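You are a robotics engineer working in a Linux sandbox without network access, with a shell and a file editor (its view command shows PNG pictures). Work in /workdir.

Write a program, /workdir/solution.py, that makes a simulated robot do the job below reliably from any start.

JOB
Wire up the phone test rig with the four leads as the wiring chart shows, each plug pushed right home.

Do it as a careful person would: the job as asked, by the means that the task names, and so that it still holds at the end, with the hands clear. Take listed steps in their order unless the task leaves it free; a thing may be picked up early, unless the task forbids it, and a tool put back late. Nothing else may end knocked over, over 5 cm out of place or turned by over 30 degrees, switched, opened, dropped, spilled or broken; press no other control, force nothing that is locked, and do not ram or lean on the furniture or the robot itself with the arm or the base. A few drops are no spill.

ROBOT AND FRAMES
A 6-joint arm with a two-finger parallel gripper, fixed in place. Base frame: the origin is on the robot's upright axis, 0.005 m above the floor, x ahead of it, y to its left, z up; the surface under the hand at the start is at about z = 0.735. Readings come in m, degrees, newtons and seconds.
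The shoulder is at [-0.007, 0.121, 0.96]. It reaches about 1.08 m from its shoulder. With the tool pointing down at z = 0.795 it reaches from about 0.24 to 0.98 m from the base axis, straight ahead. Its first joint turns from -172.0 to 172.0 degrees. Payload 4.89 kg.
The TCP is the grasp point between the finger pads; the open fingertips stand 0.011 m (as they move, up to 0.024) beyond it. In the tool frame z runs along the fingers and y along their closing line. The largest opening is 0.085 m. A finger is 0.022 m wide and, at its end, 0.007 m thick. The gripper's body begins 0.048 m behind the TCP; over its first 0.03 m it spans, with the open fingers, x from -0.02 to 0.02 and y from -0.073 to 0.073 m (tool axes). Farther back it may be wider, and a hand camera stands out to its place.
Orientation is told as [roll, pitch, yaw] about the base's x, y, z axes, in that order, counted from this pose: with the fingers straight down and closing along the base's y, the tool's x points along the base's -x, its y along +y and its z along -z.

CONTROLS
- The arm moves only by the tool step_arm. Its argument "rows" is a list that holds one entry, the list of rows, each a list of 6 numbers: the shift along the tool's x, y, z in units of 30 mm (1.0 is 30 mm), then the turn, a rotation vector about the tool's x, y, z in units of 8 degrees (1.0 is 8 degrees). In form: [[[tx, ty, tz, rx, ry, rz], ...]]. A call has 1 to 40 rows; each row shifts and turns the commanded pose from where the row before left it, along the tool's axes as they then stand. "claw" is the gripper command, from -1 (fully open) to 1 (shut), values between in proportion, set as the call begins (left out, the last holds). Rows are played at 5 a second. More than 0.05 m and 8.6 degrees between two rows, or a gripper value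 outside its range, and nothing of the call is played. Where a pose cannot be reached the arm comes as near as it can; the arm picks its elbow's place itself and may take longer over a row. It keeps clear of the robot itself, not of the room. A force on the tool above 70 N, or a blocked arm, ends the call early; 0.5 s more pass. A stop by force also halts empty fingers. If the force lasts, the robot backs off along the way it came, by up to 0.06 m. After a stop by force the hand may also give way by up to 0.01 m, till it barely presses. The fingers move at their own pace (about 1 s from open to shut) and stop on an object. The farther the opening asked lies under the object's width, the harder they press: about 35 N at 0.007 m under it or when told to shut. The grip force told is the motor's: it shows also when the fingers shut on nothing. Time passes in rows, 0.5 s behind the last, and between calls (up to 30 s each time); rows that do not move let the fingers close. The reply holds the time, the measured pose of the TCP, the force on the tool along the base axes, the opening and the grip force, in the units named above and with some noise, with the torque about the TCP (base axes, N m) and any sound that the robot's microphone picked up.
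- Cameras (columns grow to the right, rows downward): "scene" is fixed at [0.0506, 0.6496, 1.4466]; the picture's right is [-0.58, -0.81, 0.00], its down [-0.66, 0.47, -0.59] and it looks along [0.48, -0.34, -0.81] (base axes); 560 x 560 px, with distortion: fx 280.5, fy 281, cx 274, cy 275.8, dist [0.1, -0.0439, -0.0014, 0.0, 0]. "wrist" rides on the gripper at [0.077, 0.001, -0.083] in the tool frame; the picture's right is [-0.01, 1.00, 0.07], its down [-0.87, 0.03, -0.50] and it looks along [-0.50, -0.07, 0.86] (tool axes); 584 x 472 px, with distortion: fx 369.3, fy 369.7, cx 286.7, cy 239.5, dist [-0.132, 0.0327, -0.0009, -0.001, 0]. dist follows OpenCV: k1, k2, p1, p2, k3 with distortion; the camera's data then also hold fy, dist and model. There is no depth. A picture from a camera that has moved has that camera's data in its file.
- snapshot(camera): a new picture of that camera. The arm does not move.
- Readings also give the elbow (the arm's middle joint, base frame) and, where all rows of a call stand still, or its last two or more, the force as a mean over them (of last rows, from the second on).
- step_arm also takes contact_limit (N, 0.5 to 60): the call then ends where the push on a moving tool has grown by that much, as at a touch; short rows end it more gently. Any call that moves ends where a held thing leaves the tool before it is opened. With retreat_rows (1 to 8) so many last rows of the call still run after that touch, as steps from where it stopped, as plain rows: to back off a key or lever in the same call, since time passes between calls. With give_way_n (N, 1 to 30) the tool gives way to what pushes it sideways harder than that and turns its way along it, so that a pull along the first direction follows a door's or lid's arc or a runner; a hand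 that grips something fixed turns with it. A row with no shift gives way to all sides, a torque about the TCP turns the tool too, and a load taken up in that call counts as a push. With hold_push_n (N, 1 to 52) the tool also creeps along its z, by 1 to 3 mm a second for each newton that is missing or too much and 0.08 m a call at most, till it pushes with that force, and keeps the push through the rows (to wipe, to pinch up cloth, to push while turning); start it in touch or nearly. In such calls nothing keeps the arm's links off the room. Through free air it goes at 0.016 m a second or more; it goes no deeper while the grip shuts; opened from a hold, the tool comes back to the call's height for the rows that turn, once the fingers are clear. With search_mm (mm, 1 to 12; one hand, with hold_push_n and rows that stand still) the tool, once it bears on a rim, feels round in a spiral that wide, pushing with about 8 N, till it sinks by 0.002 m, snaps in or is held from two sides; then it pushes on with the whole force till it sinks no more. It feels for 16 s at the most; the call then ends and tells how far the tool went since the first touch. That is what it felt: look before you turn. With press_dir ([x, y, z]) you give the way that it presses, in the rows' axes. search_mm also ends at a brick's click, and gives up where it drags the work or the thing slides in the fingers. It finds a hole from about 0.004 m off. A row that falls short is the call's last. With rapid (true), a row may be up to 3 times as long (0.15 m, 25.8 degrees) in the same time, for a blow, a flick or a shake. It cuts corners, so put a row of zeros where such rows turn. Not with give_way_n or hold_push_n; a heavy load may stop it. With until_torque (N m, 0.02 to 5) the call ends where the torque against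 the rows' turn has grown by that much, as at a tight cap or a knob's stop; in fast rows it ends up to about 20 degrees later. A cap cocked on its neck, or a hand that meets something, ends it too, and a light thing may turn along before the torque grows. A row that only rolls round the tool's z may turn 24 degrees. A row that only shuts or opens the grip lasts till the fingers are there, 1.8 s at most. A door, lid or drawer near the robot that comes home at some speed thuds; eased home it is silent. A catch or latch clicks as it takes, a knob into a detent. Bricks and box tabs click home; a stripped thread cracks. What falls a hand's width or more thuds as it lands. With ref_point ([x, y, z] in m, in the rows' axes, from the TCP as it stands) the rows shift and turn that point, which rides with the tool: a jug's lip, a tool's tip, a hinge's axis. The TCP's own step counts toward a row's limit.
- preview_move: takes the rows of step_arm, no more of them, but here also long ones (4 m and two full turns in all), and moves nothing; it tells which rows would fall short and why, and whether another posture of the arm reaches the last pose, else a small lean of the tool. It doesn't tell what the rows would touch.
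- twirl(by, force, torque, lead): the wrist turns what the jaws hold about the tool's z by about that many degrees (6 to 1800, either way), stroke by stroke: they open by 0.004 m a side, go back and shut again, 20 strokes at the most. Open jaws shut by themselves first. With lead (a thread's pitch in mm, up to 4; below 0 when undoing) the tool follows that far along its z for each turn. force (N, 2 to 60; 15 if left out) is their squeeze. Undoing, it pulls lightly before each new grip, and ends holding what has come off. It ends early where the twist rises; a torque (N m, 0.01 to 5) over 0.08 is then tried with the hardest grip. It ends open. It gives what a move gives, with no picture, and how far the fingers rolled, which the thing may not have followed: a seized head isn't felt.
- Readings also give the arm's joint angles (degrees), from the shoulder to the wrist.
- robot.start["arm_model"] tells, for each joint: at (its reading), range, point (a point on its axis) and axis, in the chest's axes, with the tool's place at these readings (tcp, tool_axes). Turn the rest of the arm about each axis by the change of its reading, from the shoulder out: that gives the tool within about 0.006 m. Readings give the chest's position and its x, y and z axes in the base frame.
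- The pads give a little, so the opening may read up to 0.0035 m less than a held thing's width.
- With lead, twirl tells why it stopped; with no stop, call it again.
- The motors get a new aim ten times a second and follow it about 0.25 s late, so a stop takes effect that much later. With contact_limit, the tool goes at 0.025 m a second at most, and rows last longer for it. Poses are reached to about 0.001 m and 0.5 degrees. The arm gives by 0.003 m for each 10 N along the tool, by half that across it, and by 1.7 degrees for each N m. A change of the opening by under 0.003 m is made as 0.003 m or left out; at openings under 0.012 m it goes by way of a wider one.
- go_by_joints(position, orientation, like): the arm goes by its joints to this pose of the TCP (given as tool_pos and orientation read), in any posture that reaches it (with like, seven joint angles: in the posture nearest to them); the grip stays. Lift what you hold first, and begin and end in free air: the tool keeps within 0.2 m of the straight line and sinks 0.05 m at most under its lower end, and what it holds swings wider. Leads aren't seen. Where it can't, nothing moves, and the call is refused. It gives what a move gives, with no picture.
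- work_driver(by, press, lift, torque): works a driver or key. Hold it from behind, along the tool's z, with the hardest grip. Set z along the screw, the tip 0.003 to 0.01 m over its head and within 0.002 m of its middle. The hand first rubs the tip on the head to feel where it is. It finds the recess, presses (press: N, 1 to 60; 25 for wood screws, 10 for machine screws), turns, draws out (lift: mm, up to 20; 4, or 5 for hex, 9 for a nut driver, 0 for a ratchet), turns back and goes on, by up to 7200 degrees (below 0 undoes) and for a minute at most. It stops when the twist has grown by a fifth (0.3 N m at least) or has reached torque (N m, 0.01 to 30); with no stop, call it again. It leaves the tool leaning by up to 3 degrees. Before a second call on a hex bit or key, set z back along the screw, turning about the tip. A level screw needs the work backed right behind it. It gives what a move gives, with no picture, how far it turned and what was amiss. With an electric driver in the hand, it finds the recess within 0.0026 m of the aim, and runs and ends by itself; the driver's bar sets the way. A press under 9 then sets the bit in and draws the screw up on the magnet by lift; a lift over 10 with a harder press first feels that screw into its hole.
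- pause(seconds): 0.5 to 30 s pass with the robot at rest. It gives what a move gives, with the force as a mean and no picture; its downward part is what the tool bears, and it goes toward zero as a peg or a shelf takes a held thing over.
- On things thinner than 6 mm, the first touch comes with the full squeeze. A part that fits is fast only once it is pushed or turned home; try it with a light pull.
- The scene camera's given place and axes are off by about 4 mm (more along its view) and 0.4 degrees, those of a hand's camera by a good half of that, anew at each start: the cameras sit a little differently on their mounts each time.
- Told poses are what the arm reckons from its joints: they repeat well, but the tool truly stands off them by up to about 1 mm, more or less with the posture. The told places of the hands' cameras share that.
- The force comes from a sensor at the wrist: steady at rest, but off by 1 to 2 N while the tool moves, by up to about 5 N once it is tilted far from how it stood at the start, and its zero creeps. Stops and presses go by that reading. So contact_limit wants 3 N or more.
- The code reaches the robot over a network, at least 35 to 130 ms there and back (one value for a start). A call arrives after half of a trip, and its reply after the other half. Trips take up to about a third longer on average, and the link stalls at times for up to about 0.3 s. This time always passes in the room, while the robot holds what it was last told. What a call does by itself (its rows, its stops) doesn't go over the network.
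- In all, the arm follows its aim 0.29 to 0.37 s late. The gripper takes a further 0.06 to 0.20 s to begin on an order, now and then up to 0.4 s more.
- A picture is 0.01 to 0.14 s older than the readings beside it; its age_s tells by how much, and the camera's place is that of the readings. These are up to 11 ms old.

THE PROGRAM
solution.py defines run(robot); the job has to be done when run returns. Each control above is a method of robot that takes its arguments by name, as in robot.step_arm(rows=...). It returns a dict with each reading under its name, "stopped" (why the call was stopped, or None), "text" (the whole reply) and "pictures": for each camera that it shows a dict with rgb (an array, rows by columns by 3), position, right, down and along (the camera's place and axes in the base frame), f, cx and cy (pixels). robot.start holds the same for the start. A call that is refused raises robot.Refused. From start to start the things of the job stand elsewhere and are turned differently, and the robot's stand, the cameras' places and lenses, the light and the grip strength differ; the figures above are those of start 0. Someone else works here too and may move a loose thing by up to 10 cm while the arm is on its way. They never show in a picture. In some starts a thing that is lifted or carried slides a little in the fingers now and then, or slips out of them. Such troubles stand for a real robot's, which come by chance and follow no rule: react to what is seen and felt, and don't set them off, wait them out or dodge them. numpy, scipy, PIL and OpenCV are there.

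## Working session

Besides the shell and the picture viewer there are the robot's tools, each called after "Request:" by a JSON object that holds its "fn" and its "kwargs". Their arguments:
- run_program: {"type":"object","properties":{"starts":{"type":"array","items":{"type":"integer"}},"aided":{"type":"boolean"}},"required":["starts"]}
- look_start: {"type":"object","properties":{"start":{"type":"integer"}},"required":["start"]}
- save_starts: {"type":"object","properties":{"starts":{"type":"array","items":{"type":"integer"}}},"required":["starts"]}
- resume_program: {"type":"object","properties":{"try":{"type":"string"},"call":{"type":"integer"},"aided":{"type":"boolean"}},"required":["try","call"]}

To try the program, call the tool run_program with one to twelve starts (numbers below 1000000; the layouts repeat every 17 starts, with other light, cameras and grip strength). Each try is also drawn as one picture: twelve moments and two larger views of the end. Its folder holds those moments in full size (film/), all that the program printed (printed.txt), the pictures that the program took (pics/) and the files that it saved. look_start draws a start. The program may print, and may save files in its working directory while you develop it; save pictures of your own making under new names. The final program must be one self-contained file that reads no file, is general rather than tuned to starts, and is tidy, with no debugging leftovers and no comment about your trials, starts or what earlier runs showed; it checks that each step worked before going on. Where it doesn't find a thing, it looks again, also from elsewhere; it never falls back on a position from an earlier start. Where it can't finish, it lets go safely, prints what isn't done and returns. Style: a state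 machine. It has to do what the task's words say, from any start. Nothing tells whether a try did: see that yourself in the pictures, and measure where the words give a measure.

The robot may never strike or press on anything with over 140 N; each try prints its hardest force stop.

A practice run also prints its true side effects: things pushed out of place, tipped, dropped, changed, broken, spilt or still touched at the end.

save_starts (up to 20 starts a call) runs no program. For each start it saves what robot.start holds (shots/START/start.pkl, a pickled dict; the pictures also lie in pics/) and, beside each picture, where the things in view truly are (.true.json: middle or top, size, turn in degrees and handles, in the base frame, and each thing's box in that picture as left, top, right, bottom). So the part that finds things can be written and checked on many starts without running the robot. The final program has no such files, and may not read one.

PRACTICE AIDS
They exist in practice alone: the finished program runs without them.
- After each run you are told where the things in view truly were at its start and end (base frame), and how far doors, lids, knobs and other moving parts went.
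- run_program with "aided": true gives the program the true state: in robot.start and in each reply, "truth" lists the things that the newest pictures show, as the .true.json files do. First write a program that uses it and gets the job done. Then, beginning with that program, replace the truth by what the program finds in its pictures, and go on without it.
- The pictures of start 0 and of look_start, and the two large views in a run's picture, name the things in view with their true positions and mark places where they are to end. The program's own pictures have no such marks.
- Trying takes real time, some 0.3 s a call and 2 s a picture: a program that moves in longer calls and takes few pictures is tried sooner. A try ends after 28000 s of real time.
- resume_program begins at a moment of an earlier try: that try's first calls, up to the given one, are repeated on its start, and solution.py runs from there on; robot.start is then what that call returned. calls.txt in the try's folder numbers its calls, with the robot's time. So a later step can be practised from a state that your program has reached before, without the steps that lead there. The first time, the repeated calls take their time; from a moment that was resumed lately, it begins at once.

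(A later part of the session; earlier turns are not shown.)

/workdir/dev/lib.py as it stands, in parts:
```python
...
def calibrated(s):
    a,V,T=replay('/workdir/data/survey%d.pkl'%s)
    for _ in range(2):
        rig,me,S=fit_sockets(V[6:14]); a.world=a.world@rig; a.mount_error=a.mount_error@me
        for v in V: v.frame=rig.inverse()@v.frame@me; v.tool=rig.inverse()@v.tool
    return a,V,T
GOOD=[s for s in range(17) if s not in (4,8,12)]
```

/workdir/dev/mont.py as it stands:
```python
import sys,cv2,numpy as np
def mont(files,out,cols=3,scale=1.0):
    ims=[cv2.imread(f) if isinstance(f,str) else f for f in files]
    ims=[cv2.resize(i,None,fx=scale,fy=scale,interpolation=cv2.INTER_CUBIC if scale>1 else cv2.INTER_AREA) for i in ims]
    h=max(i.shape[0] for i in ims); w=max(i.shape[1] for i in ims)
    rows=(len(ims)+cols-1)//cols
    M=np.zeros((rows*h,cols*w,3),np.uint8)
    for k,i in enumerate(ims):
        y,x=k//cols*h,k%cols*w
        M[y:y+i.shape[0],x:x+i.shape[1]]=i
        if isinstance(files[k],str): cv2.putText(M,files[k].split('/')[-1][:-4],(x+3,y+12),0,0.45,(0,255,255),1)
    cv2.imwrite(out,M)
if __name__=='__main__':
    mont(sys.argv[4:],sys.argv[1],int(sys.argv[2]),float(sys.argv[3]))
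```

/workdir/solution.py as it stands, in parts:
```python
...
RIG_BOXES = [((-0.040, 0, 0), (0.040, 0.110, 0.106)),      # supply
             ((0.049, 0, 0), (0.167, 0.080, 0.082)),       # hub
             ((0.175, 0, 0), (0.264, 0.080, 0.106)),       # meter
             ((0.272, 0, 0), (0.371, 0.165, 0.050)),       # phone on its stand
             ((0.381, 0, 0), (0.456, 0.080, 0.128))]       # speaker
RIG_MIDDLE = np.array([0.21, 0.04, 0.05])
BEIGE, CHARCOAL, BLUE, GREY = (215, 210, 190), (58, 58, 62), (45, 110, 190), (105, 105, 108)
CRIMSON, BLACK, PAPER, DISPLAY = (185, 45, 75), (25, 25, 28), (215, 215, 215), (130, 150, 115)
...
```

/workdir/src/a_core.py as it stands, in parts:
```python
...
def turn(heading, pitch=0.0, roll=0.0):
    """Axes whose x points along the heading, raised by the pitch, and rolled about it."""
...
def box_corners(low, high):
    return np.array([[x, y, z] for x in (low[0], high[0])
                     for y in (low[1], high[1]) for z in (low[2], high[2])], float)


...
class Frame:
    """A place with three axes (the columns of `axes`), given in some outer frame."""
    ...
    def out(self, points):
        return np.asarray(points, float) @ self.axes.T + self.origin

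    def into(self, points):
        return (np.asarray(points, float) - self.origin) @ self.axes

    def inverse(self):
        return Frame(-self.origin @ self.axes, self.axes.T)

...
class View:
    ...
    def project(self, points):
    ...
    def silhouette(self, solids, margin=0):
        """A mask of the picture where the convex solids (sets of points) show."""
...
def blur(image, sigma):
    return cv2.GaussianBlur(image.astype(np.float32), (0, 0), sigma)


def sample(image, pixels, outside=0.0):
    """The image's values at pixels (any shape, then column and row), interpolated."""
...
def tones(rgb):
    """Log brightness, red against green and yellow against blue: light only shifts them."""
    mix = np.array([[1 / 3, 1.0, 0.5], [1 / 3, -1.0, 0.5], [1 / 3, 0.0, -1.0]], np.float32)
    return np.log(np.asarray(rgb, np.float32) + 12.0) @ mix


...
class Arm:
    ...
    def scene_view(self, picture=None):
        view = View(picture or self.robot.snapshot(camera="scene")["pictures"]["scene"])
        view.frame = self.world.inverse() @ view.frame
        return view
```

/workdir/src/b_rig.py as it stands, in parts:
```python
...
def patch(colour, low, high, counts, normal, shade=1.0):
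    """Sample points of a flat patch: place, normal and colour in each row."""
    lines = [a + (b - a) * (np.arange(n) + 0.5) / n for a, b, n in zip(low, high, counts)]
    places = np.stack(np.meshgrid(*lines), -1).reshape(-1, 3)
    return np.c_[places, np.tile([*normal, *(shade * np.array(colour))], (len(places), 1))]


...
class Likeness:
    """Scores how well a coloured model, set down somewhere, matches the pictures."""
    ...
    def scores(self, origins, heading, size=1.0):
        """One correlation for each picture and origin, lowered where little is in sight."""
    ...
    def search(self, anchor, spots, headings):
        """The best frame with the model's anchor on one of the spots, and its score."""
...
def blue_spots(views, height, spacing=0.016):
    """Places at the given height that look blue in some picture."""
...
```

View /workdir/v/a.png

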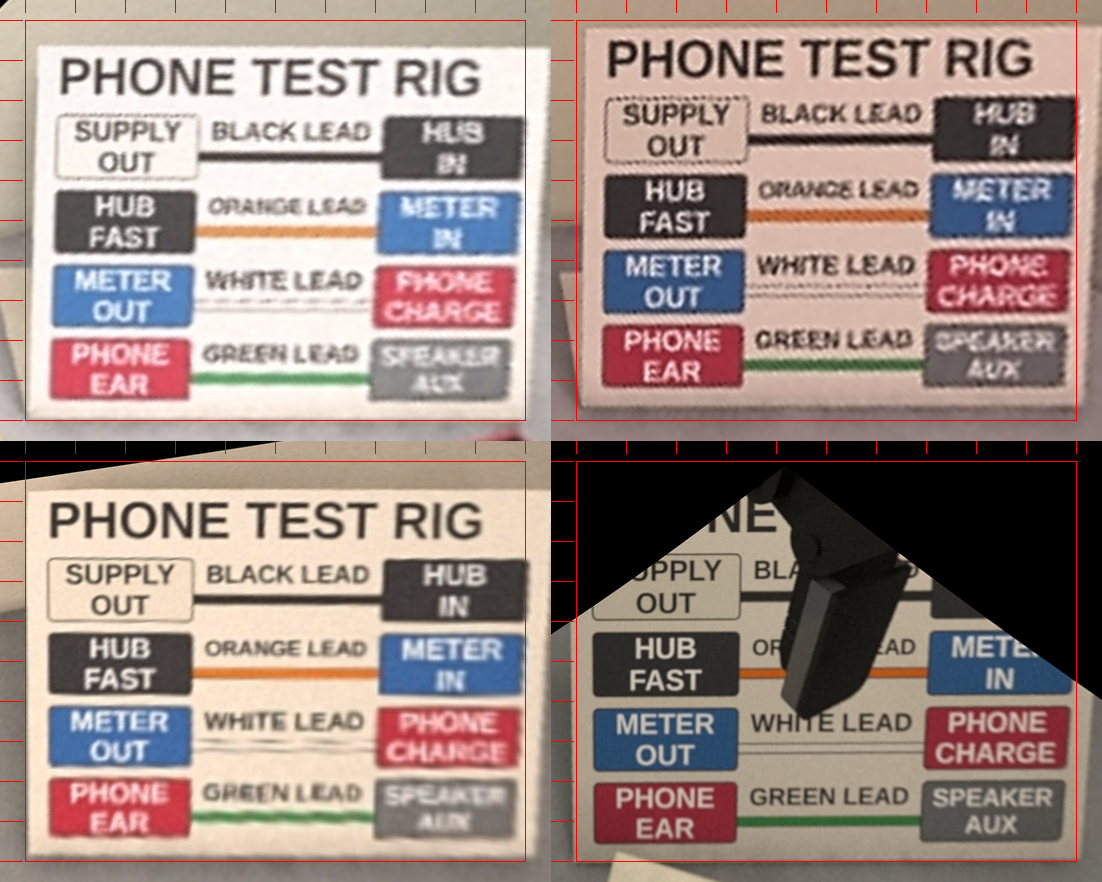

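```bash
cd /workdir
cat > src/d_chart.py <<'EOF'
# ---------------------------------------------------------------- the chart

CHART_WIDTH, CHART_DEPTH, CHART_HEIGHT = 0.42, 0.193, 0.262
CHART_ROWS = (0.65, 0.45, 0.25, 0.05)


def on_chart(across, up):
    """Points of the chart's face, given as shares of its width and height."""
    across, up = np.broadcast_arrays(across, up)
    return np.stack([(across - 0.5) * CHART_WIDTH, up * CHART_DEPTH, 0.003 + up * CHART_HEIGHT], -1)


def chart_looks():
    normal = np.array([0, -CHART_HEIGHT, CHART_DEPTH]) / np.hypot(CHART_HEIGHT, CHART_DEPTH)

    def field(colour, x0, x1, y0, y1, columns, rows):
        points = patch(colour, (x0, y0, 0), (x1, y1, 0), (columns, rows, 1), normal)
        points[:, :3] = on_chart(points[:, 0], points[:, 1])
        return points

    fields = [field(PAPER, x, x + 0.04, 0, 1, 1, 12) for x in (0, 0.96)]
    chain = (PAPER, CHARCOAL, BLUE, CRIMSON, GREY)
    for y, left, right in zip(CHART_ROWS, chain, chain[1:]):
        fields += [field(PAPER, 0.04, 0.96, y - 0.035, y, 12, 1), field(PAPER, 0.33, 0.67, y, y + 0.03, 7, 1)]
        for x, colour in ((0.04, left), (0.675, right)):
            fields += [field(colour, x, x + 0.04, y, y + 0.165, 1, 4),
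                       field(colour, x + 0.245, x + 0.285, y, y + 0.165, 1, 4),
                       field(np.add(colour, 30), x + 0.04, x + 0.245, y - 0.02, y + 0.185, 3, 3)]
    return np.vstack(fields)


Chart = namedtuple("Chart", "frame size")


def find_chart(views):
    """The chart in the rig frame, or None."""
    blue_tile = on_chart(0.18, 0.33)
    spots = blue_spots(views, blue_tile[2], 0.02)
    spots = spots[(np.abs(spots[:, 0] - RIG_MIDDLE[0]) < 0.7) & (np.abs(spots[:, 1] - 0.15) < 0.45)]
    if not len(spots):
        return None
    likeness = Likeness(chart_looks(), views)
    rough, _ = likeness.search(blue_tile, spots, range(-70, 71, 7))

    def cost(x):
        return -(np.maximum(likeness.scores([[x[0], x[1], 0]], x[2], x[3]), 0) ** 4).sum()

    start = np.r_[rough.origin[:2], rough.heading, 1.0]
    simplex = np.vstack([start, start + np.diag([0.015, 0.015, 4.0, 0.05])])
    u, v, heading, size = optimize.minimize(cost, start, method="Nelder-Mead",
                                            options={"initial_simplex": simplex, "maxfev": 200}).x
    if likeness.scores([[u, v, 0]], heading, size).max() < 0.6:
        return None
    return Chart(Frame([u, v, 0], turn(heading)), size)


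def chart_solid(chart):
    face = on_chart([-0.02, 1.02, -0.02, 1.02], [-0.02, -0.02, 1.03, 1.03]) + [0, -0.006, 0.004]
    return chart.frame.out(chart.size * np.vstack([face, face * [1, 1, 0]]))


EOF
cat > dev/t_ch2.py <<'EOF'
from lib import *
import time
np.set_printoptions(linewidth=200,suppress=True)
D={}
for s in GOOD:
    a,V,T=calibrated(s); t=[t for t in T if 'chart' in t['name']][0]; t0=time.time()
    F=a.world.inverse()@Frame(t['centre'],turn(t['yaw'])); W,Dp,H=t['size']
    c=find_chart(V[:6]+[a.scene_view(a.robot.start['pictures']['scene'])])
    print(s,round(time.time()-t0,1),((F.into(c.frame.origin)-[0,-Dp/2,-H/2])*1000).round(),round(c.frame.heading-F.heading,1),round(c.size*.42/W,3),Likeness(chart_looks(),V[:6]).scores([c.frame.origin],c.frame.heading,c.size).ravel().round(2))
    for v in V[:6]:
        op=v.clear&~v.silhouette([box_corners(*b) for b in RIG_BOXES],8); C=tones(blur(v.rgb,0.6)); G=tones(cv2.medianBlur(v.rgb,41))
        for t in T:
            if 'plug' in t['name']:
                px=v.project(a.world.into(t['centre'])+[0,0,0.003])
                if sample(op,px)>0.99: D.setdefault(t['name'].split()[0],[]).append(np.r_[sample(C-G,px),sample(G,px)[0]])
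for k,d in D.items(): print(k,len(d),np.percentile(d,[0,3,50,97,100],axis=0).T.round(2).tolist())
EOF
python3 dev/t_ch2.py
```

```text
0 2.4 [ 2. -9.  1.] -1.9 0.969 [0.53 0.29 0.32 0.67 0.59 0.3 ]
1 2.4 [ 0. -8. -1.] -1.7 0.988 [0.62 0.42 0.16 0.54 0.65 0.48]
2 2.2 [-6.  2. -1.] -0.0 0.941 [ 0.53  0.43 -0.    0.52  0.27  0.31]
3 2.1 [-16.  22.   0.] -3.6 0.992 [ 0.17  0.    0.   -0.11  0.17  0.13]
5 1.9 [-1. -9. -0.] -1.3 0.977 [0.6  0.39 0.02 0.48 0.65 0.36]
6 2.2 [ -5. -10.  -0.] -1.8 1.001 [0.65 0.45 0.35 0.65 0.46 0.01]
7 2.3 [-1. -6.  0.] -1.1 0.966 [0.69 0.56 0.5  0.55 0.59 0.  ]
9 2.5 [-1. -7. -0.] -1.3 0.975 [0.68 0.56 0.53 0.64 0.43 0.21]
10 2.0 [ 2. -8. -2.] -1.5 0.989 [0.59 0.34 0.21 0.39 0.65 0.44]
11 2.5 [-4. -8. -1.] -1.4 1.005 [0.7  0.49 0.36 0.48 0.54 0.28]
13 2.1 [-5. -9.  0.] -2.2 0.99 [0.68 0.49 0.41 0.58 0.43 0.21]
14 2.1 [12. -3.  0.] -0.7 0.949 [ 0.43  0.24 -0.    0.34  0.48  0.35]
15 2.1 [-5. -9.  0.] -1.9 0.993 [ 0.68  0.55 -0.    0.58  0.59  0.43]
16 1.7 [-0. -6.  1.] -1.1 0.968 [0.6  0.42 0.23 0.53 0.66 0.49]
orange 84 [[-0.4, -0.35, -0.16, 0.08, 0.18], [0.1, 0.17, 0.35, 0.52, 0.55], [0.25, 0.34, 0.79, 1.13, 1.27], [4.57, 4.86, 5.11, 5.43, 5.56]]
white 74 [[0.16, 0.27, 0.39, 0.56, 0.69], [-0.09, -0.09, 0.02, 0.09, 0.1], [-0.11, -0.07, 0.04, 0.06, 0.07], [4.54, 4.61, 4.99, 5.29, 5.42]]
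black 59 [[-1.15, -1.09, -0.8, -0.35, -0.32], [-0.41, -0.07, 0.02, 0.05, 0.05], [-0.45, -0.08, 0.03, 0.06, 0.08], [4.77, 4.83, 5.16, 5.46, 5.49]]
green 90 [[-0.6, -0.54, -0.31, 0.02, 0.07], [-0.81, -0.77, -0.58, -0.27, -0.17], [0.01, 0.03, 0.09, 0.2, 0.21], [4.36, 4.49, 4.99, 5.33, 5.37]]
```

```bash
cd /workdir && ls -la . src dev data | head -120
```

```text
.:
total 68
drwxr-xr-x 10 agent agent  4096 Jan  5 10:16 .
drwxr-xr-x 22 root  root   4096 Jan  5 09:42 ..
drwxr-xr-x  2 agent agent  4096 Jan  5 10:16 data
drwxr-xr-x  2 agent agent  4096 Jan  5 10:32 dev
drwxr-xr-x  2 agent agent  4096 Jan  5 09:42 pics
drwxr-xr-x 22 agent agent  4096 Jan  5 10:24 runs
drwxr-xr-x 39 agent agent  4096 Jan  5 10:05 shots
-rw-r--r--  1 agent agent 22778 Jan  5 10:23 solution.py
drwxr-xr-x  2 agent agent  4096 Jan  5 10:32 src
drwxr-xr-x  3 agent agent  4096 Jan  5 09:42 start0
drwxr-xr-x  2 agent agent  4096 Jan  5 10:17 v

data:
total 105140
drwxr-xr-x  2 agent agent    4096 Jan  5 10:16 .
drwxr-xr-x 10 agent agent    4096 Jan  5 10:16 ..
-rw-r--r--  1 agent agent 6673676 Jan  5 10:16 survey0.pkl
-rw-r--r--  1 agent agent 5717071 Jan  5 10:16 survey1.pkl
-rw-r--r--  1 agent agent 5977679 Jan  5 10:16 survey10.pkl
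-rw-r--r--  1 agent agent 5771180 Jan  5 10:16 survey11.pkl
-rw-r--r--  1 agent agent 5709416 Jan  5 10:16 survey12.pkl
-rw-r--r--  1 agent agent 7128231 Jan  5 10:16 survey13.pkl
-rw-r--r--  1 agent agent 7009423 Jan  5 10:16 survey14.pkl
-rw-r--r--  1 agent agent 5777606 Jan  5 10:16 survey15.pkl
-rw-r--r--  1 agent agent 6355108 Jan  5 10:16 survey16.pkl
-rw-r--r--  1 agent agent 7077107 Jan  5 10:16 survey2.pkl
-rw-r--r--  1 agent agent 5963930 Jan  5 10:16 survey3.pkl
-rw-r--r--  1 agent agent 6540864 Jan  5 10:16 survey4.pkl
-rw-r--r--  1 agent agent 6153042 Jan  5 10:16 survey5.pkl
-rw-r--r--  1 agent agent 6416155 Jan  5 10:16 survey6.pkl
-rw-r--r--  1 agent agent 6491156 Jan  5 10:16 survey7.pkl
-rw-r--r--  1 agent agent 6417428 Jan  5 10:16 survey8.pkl
-rw-r--r--  1 agent agent 6444150 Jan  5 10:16 survey9.pkl

dev:
total 60
drwxr-xr-x  2 agent agent 4096 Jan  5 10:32 .
drwxr-xr-x 10 agent agent 4096 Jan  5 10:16 ..
-rw-r--r--  1 agent agent 2912 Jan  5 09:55 base.py
-rw-r--r--  1 agent agent  829 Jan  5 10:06 exp.py
-rw-r--r--  1 agent agent 1506 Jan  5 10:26 lib.py
-rw-r--r--  1 agent agent  733 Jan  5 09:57 mont.py
-rw-r--r--  1 agent agent  686 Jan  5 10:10 rec.py
-rw-r--r--  1 agent agent 1053 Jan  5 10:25 t_ba.py
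-rw-r--r--  1 agent agent  686 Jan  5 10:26 t_ch.py
-rw-r--r--  1 agent agent 1078 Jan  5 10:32 t_ch2.py
-rw-r--r--  1 agent agent 1285 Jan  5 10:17 t_mos.py
-rw-r--r--  1 agent agent  488 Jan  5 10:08 t_rig.py
-rw-r--r--  1 agent agent  445 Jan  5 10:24 t_sock.py
-rw-r--r--  1 agent agent  297 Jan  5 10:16 t_sv.py
-rw-r--r--  1 agent agent  786 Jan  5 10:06 vis.py

src:
total 44
drwxr-xr-x  2 agent agent  4096 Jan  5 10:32 .
drwxr-xr-x 10 agent agent  4096 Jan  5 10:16 ..
-rw-r--r--  1 agent agent 15644 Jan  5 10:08 a_core.py
-rw-r--r--  1 agent agent  6352 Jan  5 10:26 b_rig.py
-rw-r--r--  1 agent agent  4630 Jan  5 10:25 c_sockets.py
-rw-r--r--  1 agent agent  2626 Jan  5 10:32 d_chart.py
```

```bash
cd /workdir && cat src/a_core.py
```

```text
"""Wires up the phone test rig: four leads, eight plugs, each pushed home.

Lengths are in metres and angles in degrees. The rig frame has its origin on the
table under the supply's socket, u along the row of boxes, v into them and w up.
"""
from collections import namedtuple

import cv2
import numpy as np
from scipy import ndimage, optimize
from scipy.spatial import cKDTree
from scipy.spatial.transform import Rotation

UP = np.array([0.0, 0.0, 1.0])
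FINGERS_DOWN = np.diag([-1.0, 1.0, -1.0])
ROUGH_TABLE_Z = 0.735
FULL_OPENING = 0.085
FINGER_REACH = 0.0243      # nearly shut fingertips beyond the TCP
FINGER_HALF_WIDTH = 0.011


# ---------------------------------------------------------------- geometry

def unit(heading):
    return np.array([np.cos(np.radians(heading)), np.sin(np.radians(heading)), 0.0])


def heading_of(vector):
    return float(np.degrees(np.arctan2(vector[1], vector[0])))


def wrap(angle):
    return (angle + 180.0) % 360.0 - 180.0


def turn(heading, pitch=0.0, roll=0.0):
    """Axes whose x points along the heading, raised by the pitch, and rolled about it."""
    ch, cp, cr = np.cos(np.radians([heading, pitch, roll]))
    sh, sp, sr = np.sin(np.radians([heading, pitch, roll]))
    return np.array([[ch * cp, -sh * cr - ch * sp * sr, sh * sr - ch * sp * cr],
                     [sh * cp, ch * cr - sh * sp * sr, -ch * sr - sh * sp * cr],
                     [sp, cp * sr, cp * cr]])


def box_corners(low, high):
    return np.array([[x, y, z] for x in (low[0], high[0])
                     for y in (low[1], high[1]) for z in (low[2], high[2])], float)


def nearest_to_rays(origins, directions):
    """The point nearest to all the rays, and its distance from each."""
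    directions = directions / np.linalg.norm(directions, axis=1, keepdims=True)
    across = np.eye(3) - directions[:, :, None] * directions[:, None, :]
    point = np.linalg.lstsq(across.sum(0), np.einsum("nij,nj->i", across, origins), rcond=None)[0]
    return point, np.linalg.norm(np.einsum("nij,nj->ni", across, point - origins), axis=1)


class Frame:
    """A place with three axes (the columns of `axes`), given in some outer frame."""

    def __init__(self, origin, axes):
        self.origin = np.array(origin, float)
        self.axes = np.array(axes, float)

    def out(self, points):
        return np.asarray(points, float) @ self.axes.T + self.origin

    def into(self, points):
        return (np.asarray(points, float) - self.origin) @ self.axes

    def inverse(self):
        return Frame(-self.origin @ self.axes, self.axes.T)

    def __matmul__(self, inner):
        return Frame(self.out(inner.origin), self.axes @ inner.axes)

    @property
    def heading(self):
        return heading_of(self.axes[:, 0])

    @property
    def pitch(self):
        return float(np.degrees(np.arcsin(np.clip(self.axes[2, 0], -1, 1))))

    @property
    def roll(self):
        return float(np.degrees(np.arctan2(self.axes[2, 1], self.axes[2, 2])))


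class Pose(namedtuple("Pose", "tip heading lean roll", defaults=(0.0, 0.0))):
    """A pose of the hand: the point between the fingertips, the way its camera faces,
    and how far the fingers lean that way from straight down."""

    def tool(self):
        axes = turn(self.heading, self.lean, self.roll) @ FINGERS_DOWN
        return Frame(np.asarray(self.tip) - FINGER_REACH * axes[:, 2], axes)

    @staticmethod
    def of(tool):
        upright = Frame(tool.origin, tool.axes @ FINGERS_DOWN)
        return Pose(tool.out([0, 0, FINGER_REACH]), upright.heading, upright.pitch, upright.roll)

    def shifted(self, by):
        return self._replace(tip=np.asarray(self.tip) + by)

    def at_height(self, height):
        return self._replace(tip=np.array([self.tip[0], self.tip[1], height]))


# ---------------------------------------------------------------- pictures

class View:
    """A picture with its lens and its camera's frame (x right, y down, z along)."""

    def __init__(self, picture):
        self.rgb = np.asarray(picture["rgb"])
        left, _, right = np.linalg.svd(np.array([picture[k] for k in ("right", "down", "along")], float).T)
        self.frame = Frame(picture["position"], left @ right)
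        self.lens = np.array([[picture["f"], 0, picture["cx"]],
                              [0, picture.get("fy", picture["f"]), picture["cy"]], [0, 0, 1.0]])
        self.distortion = np.array(picture.get("dist", np.zeros(5)), float)
        self.clear = np.ones(self.rgb.shape[:2], np.uint8)      # 0 where the gripper is in the way
        self.tool = None

    def project(self, points):
        local = self.frame.into(points)
        depth = np.maximum(local[..., 2], 1e-3)
        x, y = local[..., 0] / depth, local[..., 1] / depth
        k1, k2, p1, p2, k3 = self.distortion
        r2 = np.minimum(x * x + y * y, 2.0)
        gain = 1 + r2 * (k1 + r2 * (k2 + r2 * k3))
        a, b = np.clip(x, -2, 2), np.clip(y, -2, 2)
        bent = np.stack([x * gain + 2 * p1 * a * b + p2 * (r2 + 2 * a * a),
                         y * gain + 2 * p2 * a * b + p1 * (r2 + 2 * b * b)], -1)
        return np.clip(bent * self.lens[[0, 1], [0, 1]] + self.lens[:2, 2], -9000, 9000)

    def rays(self, pixels):
        pixels = np.asarray(pixels, float)
        flat = cv2.undistortPointsIter(pixels.reshape(-1, 1, 2), self.lens, self.distortion,
                                       None, None, (3, 20, 1e-8)).reshape(-1, 2)
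        return (np.c_[flat, np.ones(len(flat))] @ self.frame.axes.T).reshape(pixels.shape[:-1] + (3,))

    def at_height(self, pixels, height):
        rays = self.rays(pixels)
        return self.frame.origin + rays * ((height - self.frame.origin[2]) / rays[..., 2:])

    def silhouette(self, solids, margin=0):
        """A mask of the picture where the convex solids (sets of points) show."""
        mask = np.zeros(self.rgb.shape[:2], np.uint8)
        for solid in solids:
            if self.frame.into(solid)[:, 2].max() > 0.01:
                cv2.fillConvexPoly(mask, cv2.convexHull(np.rint(self.project(solid)).astype(np.int32)), 1)
        return grow(mask, margin)


def disc(radius):
    return cv2.getStructuringElement(cv2.MORPH_ELLIPSE, (2 * radius + 1, 2 * radius + 1))


def grow(mask, radius):
    return cv2.dilate(mask.astype(np.uint8), disc(radius)) > 0


def blur(image, sigma):
    return cv2.GaussianBlur(image.astype(np.float32), (0, 0), sigma)


def sample(image, pixels, outside=0.0):
    """The image's values at pixels (any shape, then column and row), interpolated."""
    pixels = np.asarray(pixels, np.float32)
    count = pixels.size // 2
    padded = np.zeros((-(-count // 1024) * 1024, 2), np.float32)
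    padded[:count] = pixels.reshape(-1, 2)
    values = cv2.remap(np.asarray(image, np.float32), padded.reshape(-1, 1024, 2), None,
                       cv2.INTER_LINEAR, borderValue=(outside,) * 3)
    return values.reshape((-1,) + image.shape[2:])[:count].reshape(pixels.shape[:-1] + image.shape[2:])


def tones(rgb):
    """Log brightness, red against green and yellow against blue: light only shifts them."""
    mix = np.array([[1 / 3, 1.0, 0.5], [1 / 3, -1.0, 0.5], [1 / 3, 0.0, -1.0]], np.float32)
    return np.log(np.asarray(rgb, np.float32) + 12.0) @ mix


# ---------------------------------------------------------------- the robot

def gripper_solids(opening):
    """Convex pieces of the fingers, their links and the palm, in the tool frame."""
    def link(half_width, *corners):
        return np.array([[x, y, z] for x in (-half_width, half_width) for y, z in corners])

    pad = opening / 2
    swing = np.arcsin((pad - 0.0057) / 0.0575)
    knuckle = -0.0775 + 0.0575 * np.cos(swing)
    end = knuckle + 0.0445
    crank_y = 0.0306 + 0.0318 * np.cos(0.57 - swing)
    crank_z = -0.0835 + 0.0318 * np.sin(0.57 - swing)
    side = [link(0.011, (pad, end), (pad + 0.0075, end), (pad, end - 0.038), (pad + 0.0075, end - 0.038)),
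            link(0.008, (pad, end - 0.004), (pad + 0.012, end - 0.004), (pad, knuckle), (pad + 0.017, knuckle)),
            link(0.0135, (pad + 0.001, knuckle + 0.008), (pad + 0.016, knuckle + 0.008),
                 (pad + 0.032, knuckle - 0.002), (pad + 0.03, knuckle - 0.013), (pad + 0.001, knuckle - 0.006)),
            link(0.0135, (pad + 0.018, knuckle - 0.009), (pad + 0.032, knuckle - 0.002),
                 (crank_y + 0.008, crank_z + 0.003), (crank_y + 0.004, crank_z - 0.008), (crank_y - 0.009, crank_z)),
            link(0.0195, (pad + 0.001, knuckle + 0.005), (pad + 0.014, knuckle + 0.005),
                 (0.006, -0.078), (0.021, -0.082)),
            link(0.011, (crank_y, crank_z + 0.007), (crank_y, crank_z - 0.008), (0.025, -0.072), (0.03, -0.093))]
    palm = np.vstack([link(0.02, (-0.02, -0.062), (0.02, -0.062)), link(0.031, (-0.04, -0.075), (0.04, -0.075)),
                      link(0.038, (-0.043, -0.12), (0.043, -0.12))])
    return side + [piece * [1, -1, 1] for piece in side] + [palm]


class Arm:
    """Moves the hand and takes its pictures. Poses are given in the frame `world`."""

    def __init__(self, robot):
        self.robot = robot
        self.reply = robot.start
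        self.world = Frame(np.zeros(3), np.eye(3))
        self.aim = self.measured()
        self.opening = self.reply["gripper_width"]
        self.mount_error = Frame(np.zeros(3), np.eye(3))
        self.mount = self.aim.inverse() @ View(robot.start["pictures"]["wrist"]).frame
        model = robot.start["arm_model"]
        joints = np.array(model["point"]) + robot.start["chest position"]
        across, outward = np.array(model["axis"][1]), -np.array(model["axis"][5])
        in_plane = joints - np.outer((joints - joints[0]) @ across, across)
        wrist = joints[5] + outward * ((joints[6] - joints[5]) @ outward)
        self.shoulder = in_plane[1]
        self.side_offset = (wrist - joints[0]) @ across
        self.upper_arm = np.linalg.norm(in_plane[3] - in_plane[1])
        self.forearm = np.linalg.norm(in_plane[4] - in_plane[3])
        self.wrist_link = np.linalg.norm(wrist - joints[5])
        self.hand_length = np.linalg.norm(np.array(model["tcp"]) + robot.start["chest position"] - wrist)

    def measured(self):
        axes = Rotation.from_euler("xyz", self.reply["orientation"], degrees=True).as_matrix()
        return Frame(self.reply["tool_pos"], axes @ FINGERS_DOWN)

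    @property
    def tool(self):
        return self.world.inverse() @ self.measured()

    @property
    def pose(self):
        return Pose.of(self.world.inverse() @ self.aim)

    @property
    def force(self):
        return np.array(self.reply.get("mean force", self.reply["force"])) @ self.world.axes

    @property
    def gap(self):
        return self.reply["gripper_width"]

    def outward(self, point):
        """The heading from the shoulder to a point."""
        return heading_of(np.asarray(point) - self.world.into(self.shoulder))

    def posture(self, pose):
        """The arm's spare reach at a pose, the last joint's angle and points on the wrist's links."""
        tool = pose.tool()
        along = tool.axes[:, 2]
        shoulder = self.world.into(self.shoulder)
        wrist = tool.origin - self.hand_length * along
        radius = max(np.linalg.norm((wrist - shoulder)[:2]), self.side_offset)
        across = unit(heading_of(wrist - shoulder) - np.degrees(np.arcsin(self.side_offset / radius)) + 90)
        outward = np.cross(along, across)
        outward /= np.linalg.norm(outward)
        bend = wrist - self.wrist_link * outward
        forearm_end = bend - self.side_offset * across
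        span = np.linalg.norm(forearm_end - shoulder)
        twist = np.degrees(np.arctan2(tool.axes[:, 1] @ outward, -tool.axes[:, 0] @ outward))
        spare = min(self.upper_arm + self.forearm - 0.004 - span, span - 0.17, radius - 0.22)
        links = np.array([wrist + 0.11 * along, wrist + 0.055 * along, wrist, (wrist + bend) / 2, bend,
                          (bend + forearm_end) / 2, forearm_end])
        return spare, twist, links

    def reaches(self, pose):
        spare, twist, _ = self.posture(pose)
        return spare > 0 and abs(twist) < 168

    def within_reach(self, pose):
        """The pose, drawn level towards the middle of the arm's range as far as it needs."""
        shoulder = self.world.into(self.shoulder)
        for _ in range(60):
            if self.posture(pose)[0] > 0:
                break
            far = np.linalg.norm((np.asarray(pose.tip) - shoulder)[:2]) > 0.6
            pose = pose.shifted((-0.005 if far else 0.005) * unit(self.outward(pose.tip)))
        return pose

    def between(self, start, goal, step, swing=7.5):
        """Poses from one pose to the next, turning the way round that the last joint allows."""
        first = self.outward(start.tip) - 11
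        last = first + wrap(self.outward(goal.tip) - 11 - first)
        begin = np.array([*start.tip, first + wrap(start.heading - first), start.lean, start.roll])
        change = np.array([*goal.tip, last + wrap(goal.heading - last), goal.lean, goal.roll]) - begin
        count = int(np.ceil(max(np.linalg.norm(change[:3]) / step - 1e-6,
                                np.hypot(abs(change[3]) + abs(change[5]), change[4]) / swing, 1)))
        states = begin + change * np.arange(1, count + 1)[:, None] / count
        return [Pose(state[:3], *state[3:]) for state in states]

    def move(self, *goals, step=0.04, rest=0, opening=None, **options):
        """Goes through the poses; returns False if the move was stopped on the way."""
        if opening is not None:
            options["claw"] = float(1 - 2 * opening / FULL_OPENING)
            self.opening = opening
        poses = [self.pose]
        for goal in goals:
            poses += self.between(poses[-1], goal, step)
        aims = [self.world @ pose.tool() for pose in poses + poses[-1:] * rest]
        for first in range(0, len(aims) - 1, 40):
            batch = aims[first:first + 41]
            steps = [before.inverse() @ after for before, after in zip(batch, batch[1:])]
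            rows = [(np.r_[s.origin / 0.03, Rotation.from_matrix(s.axes).as_rotvec(degrees=True) / 8]).tolist()
                    for s in steps]
            self.reply = self.robot.step_arm(rows=[rows], **options)
            self.aim = batch[-1]
            if self.reply["stopped"]:
                self.aim = self.measured()
                return False
        if np.linalg.norm(aims[-1].origin - aims[0].origin) > 0.04:
            self.trim_aim()
        return True

    def trim_aim(self):
        """Long moves let the reckoned aim drift from the robot's: draws it back to the readings."""
        error = self.aim.inverse() @ self.measured()
        if np.linalg.norm(error.origin) < 0.006:
            part_turn = Rotation.from_rotvec(0.3 * Rotation.from_matrix(error.axes).as_rotvec())
            self.aim = self.aim @ Frame(0.5 * error.origin, part_turn.as_matrix())

    def grip(self, opening):
        self.move(rest=1, opening=opening)

    def look(self):
        return self.wrist_view(self.robot.snapshot(camera="wrist")["pictures"]["wrist"])

    def wrist_view(self, picture):
        view = View(picture)
        told = self.world.inverse() @ view.frame
        view.tool = told @ self.mount.inverse()
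        view.frame = told @ self.mount_error
        view.clear = ~view.silhouette([view.tool.out(solid) for solid in gripper_solids(self.gap)], 9)
        return view

    def scene_view(self, picture=None):
        view = View(picture or self.robot.snapshot(camera="scene")["pictures"]["scene"])
        view.frame = self.world.inverse() @ view.frame
        return view
```

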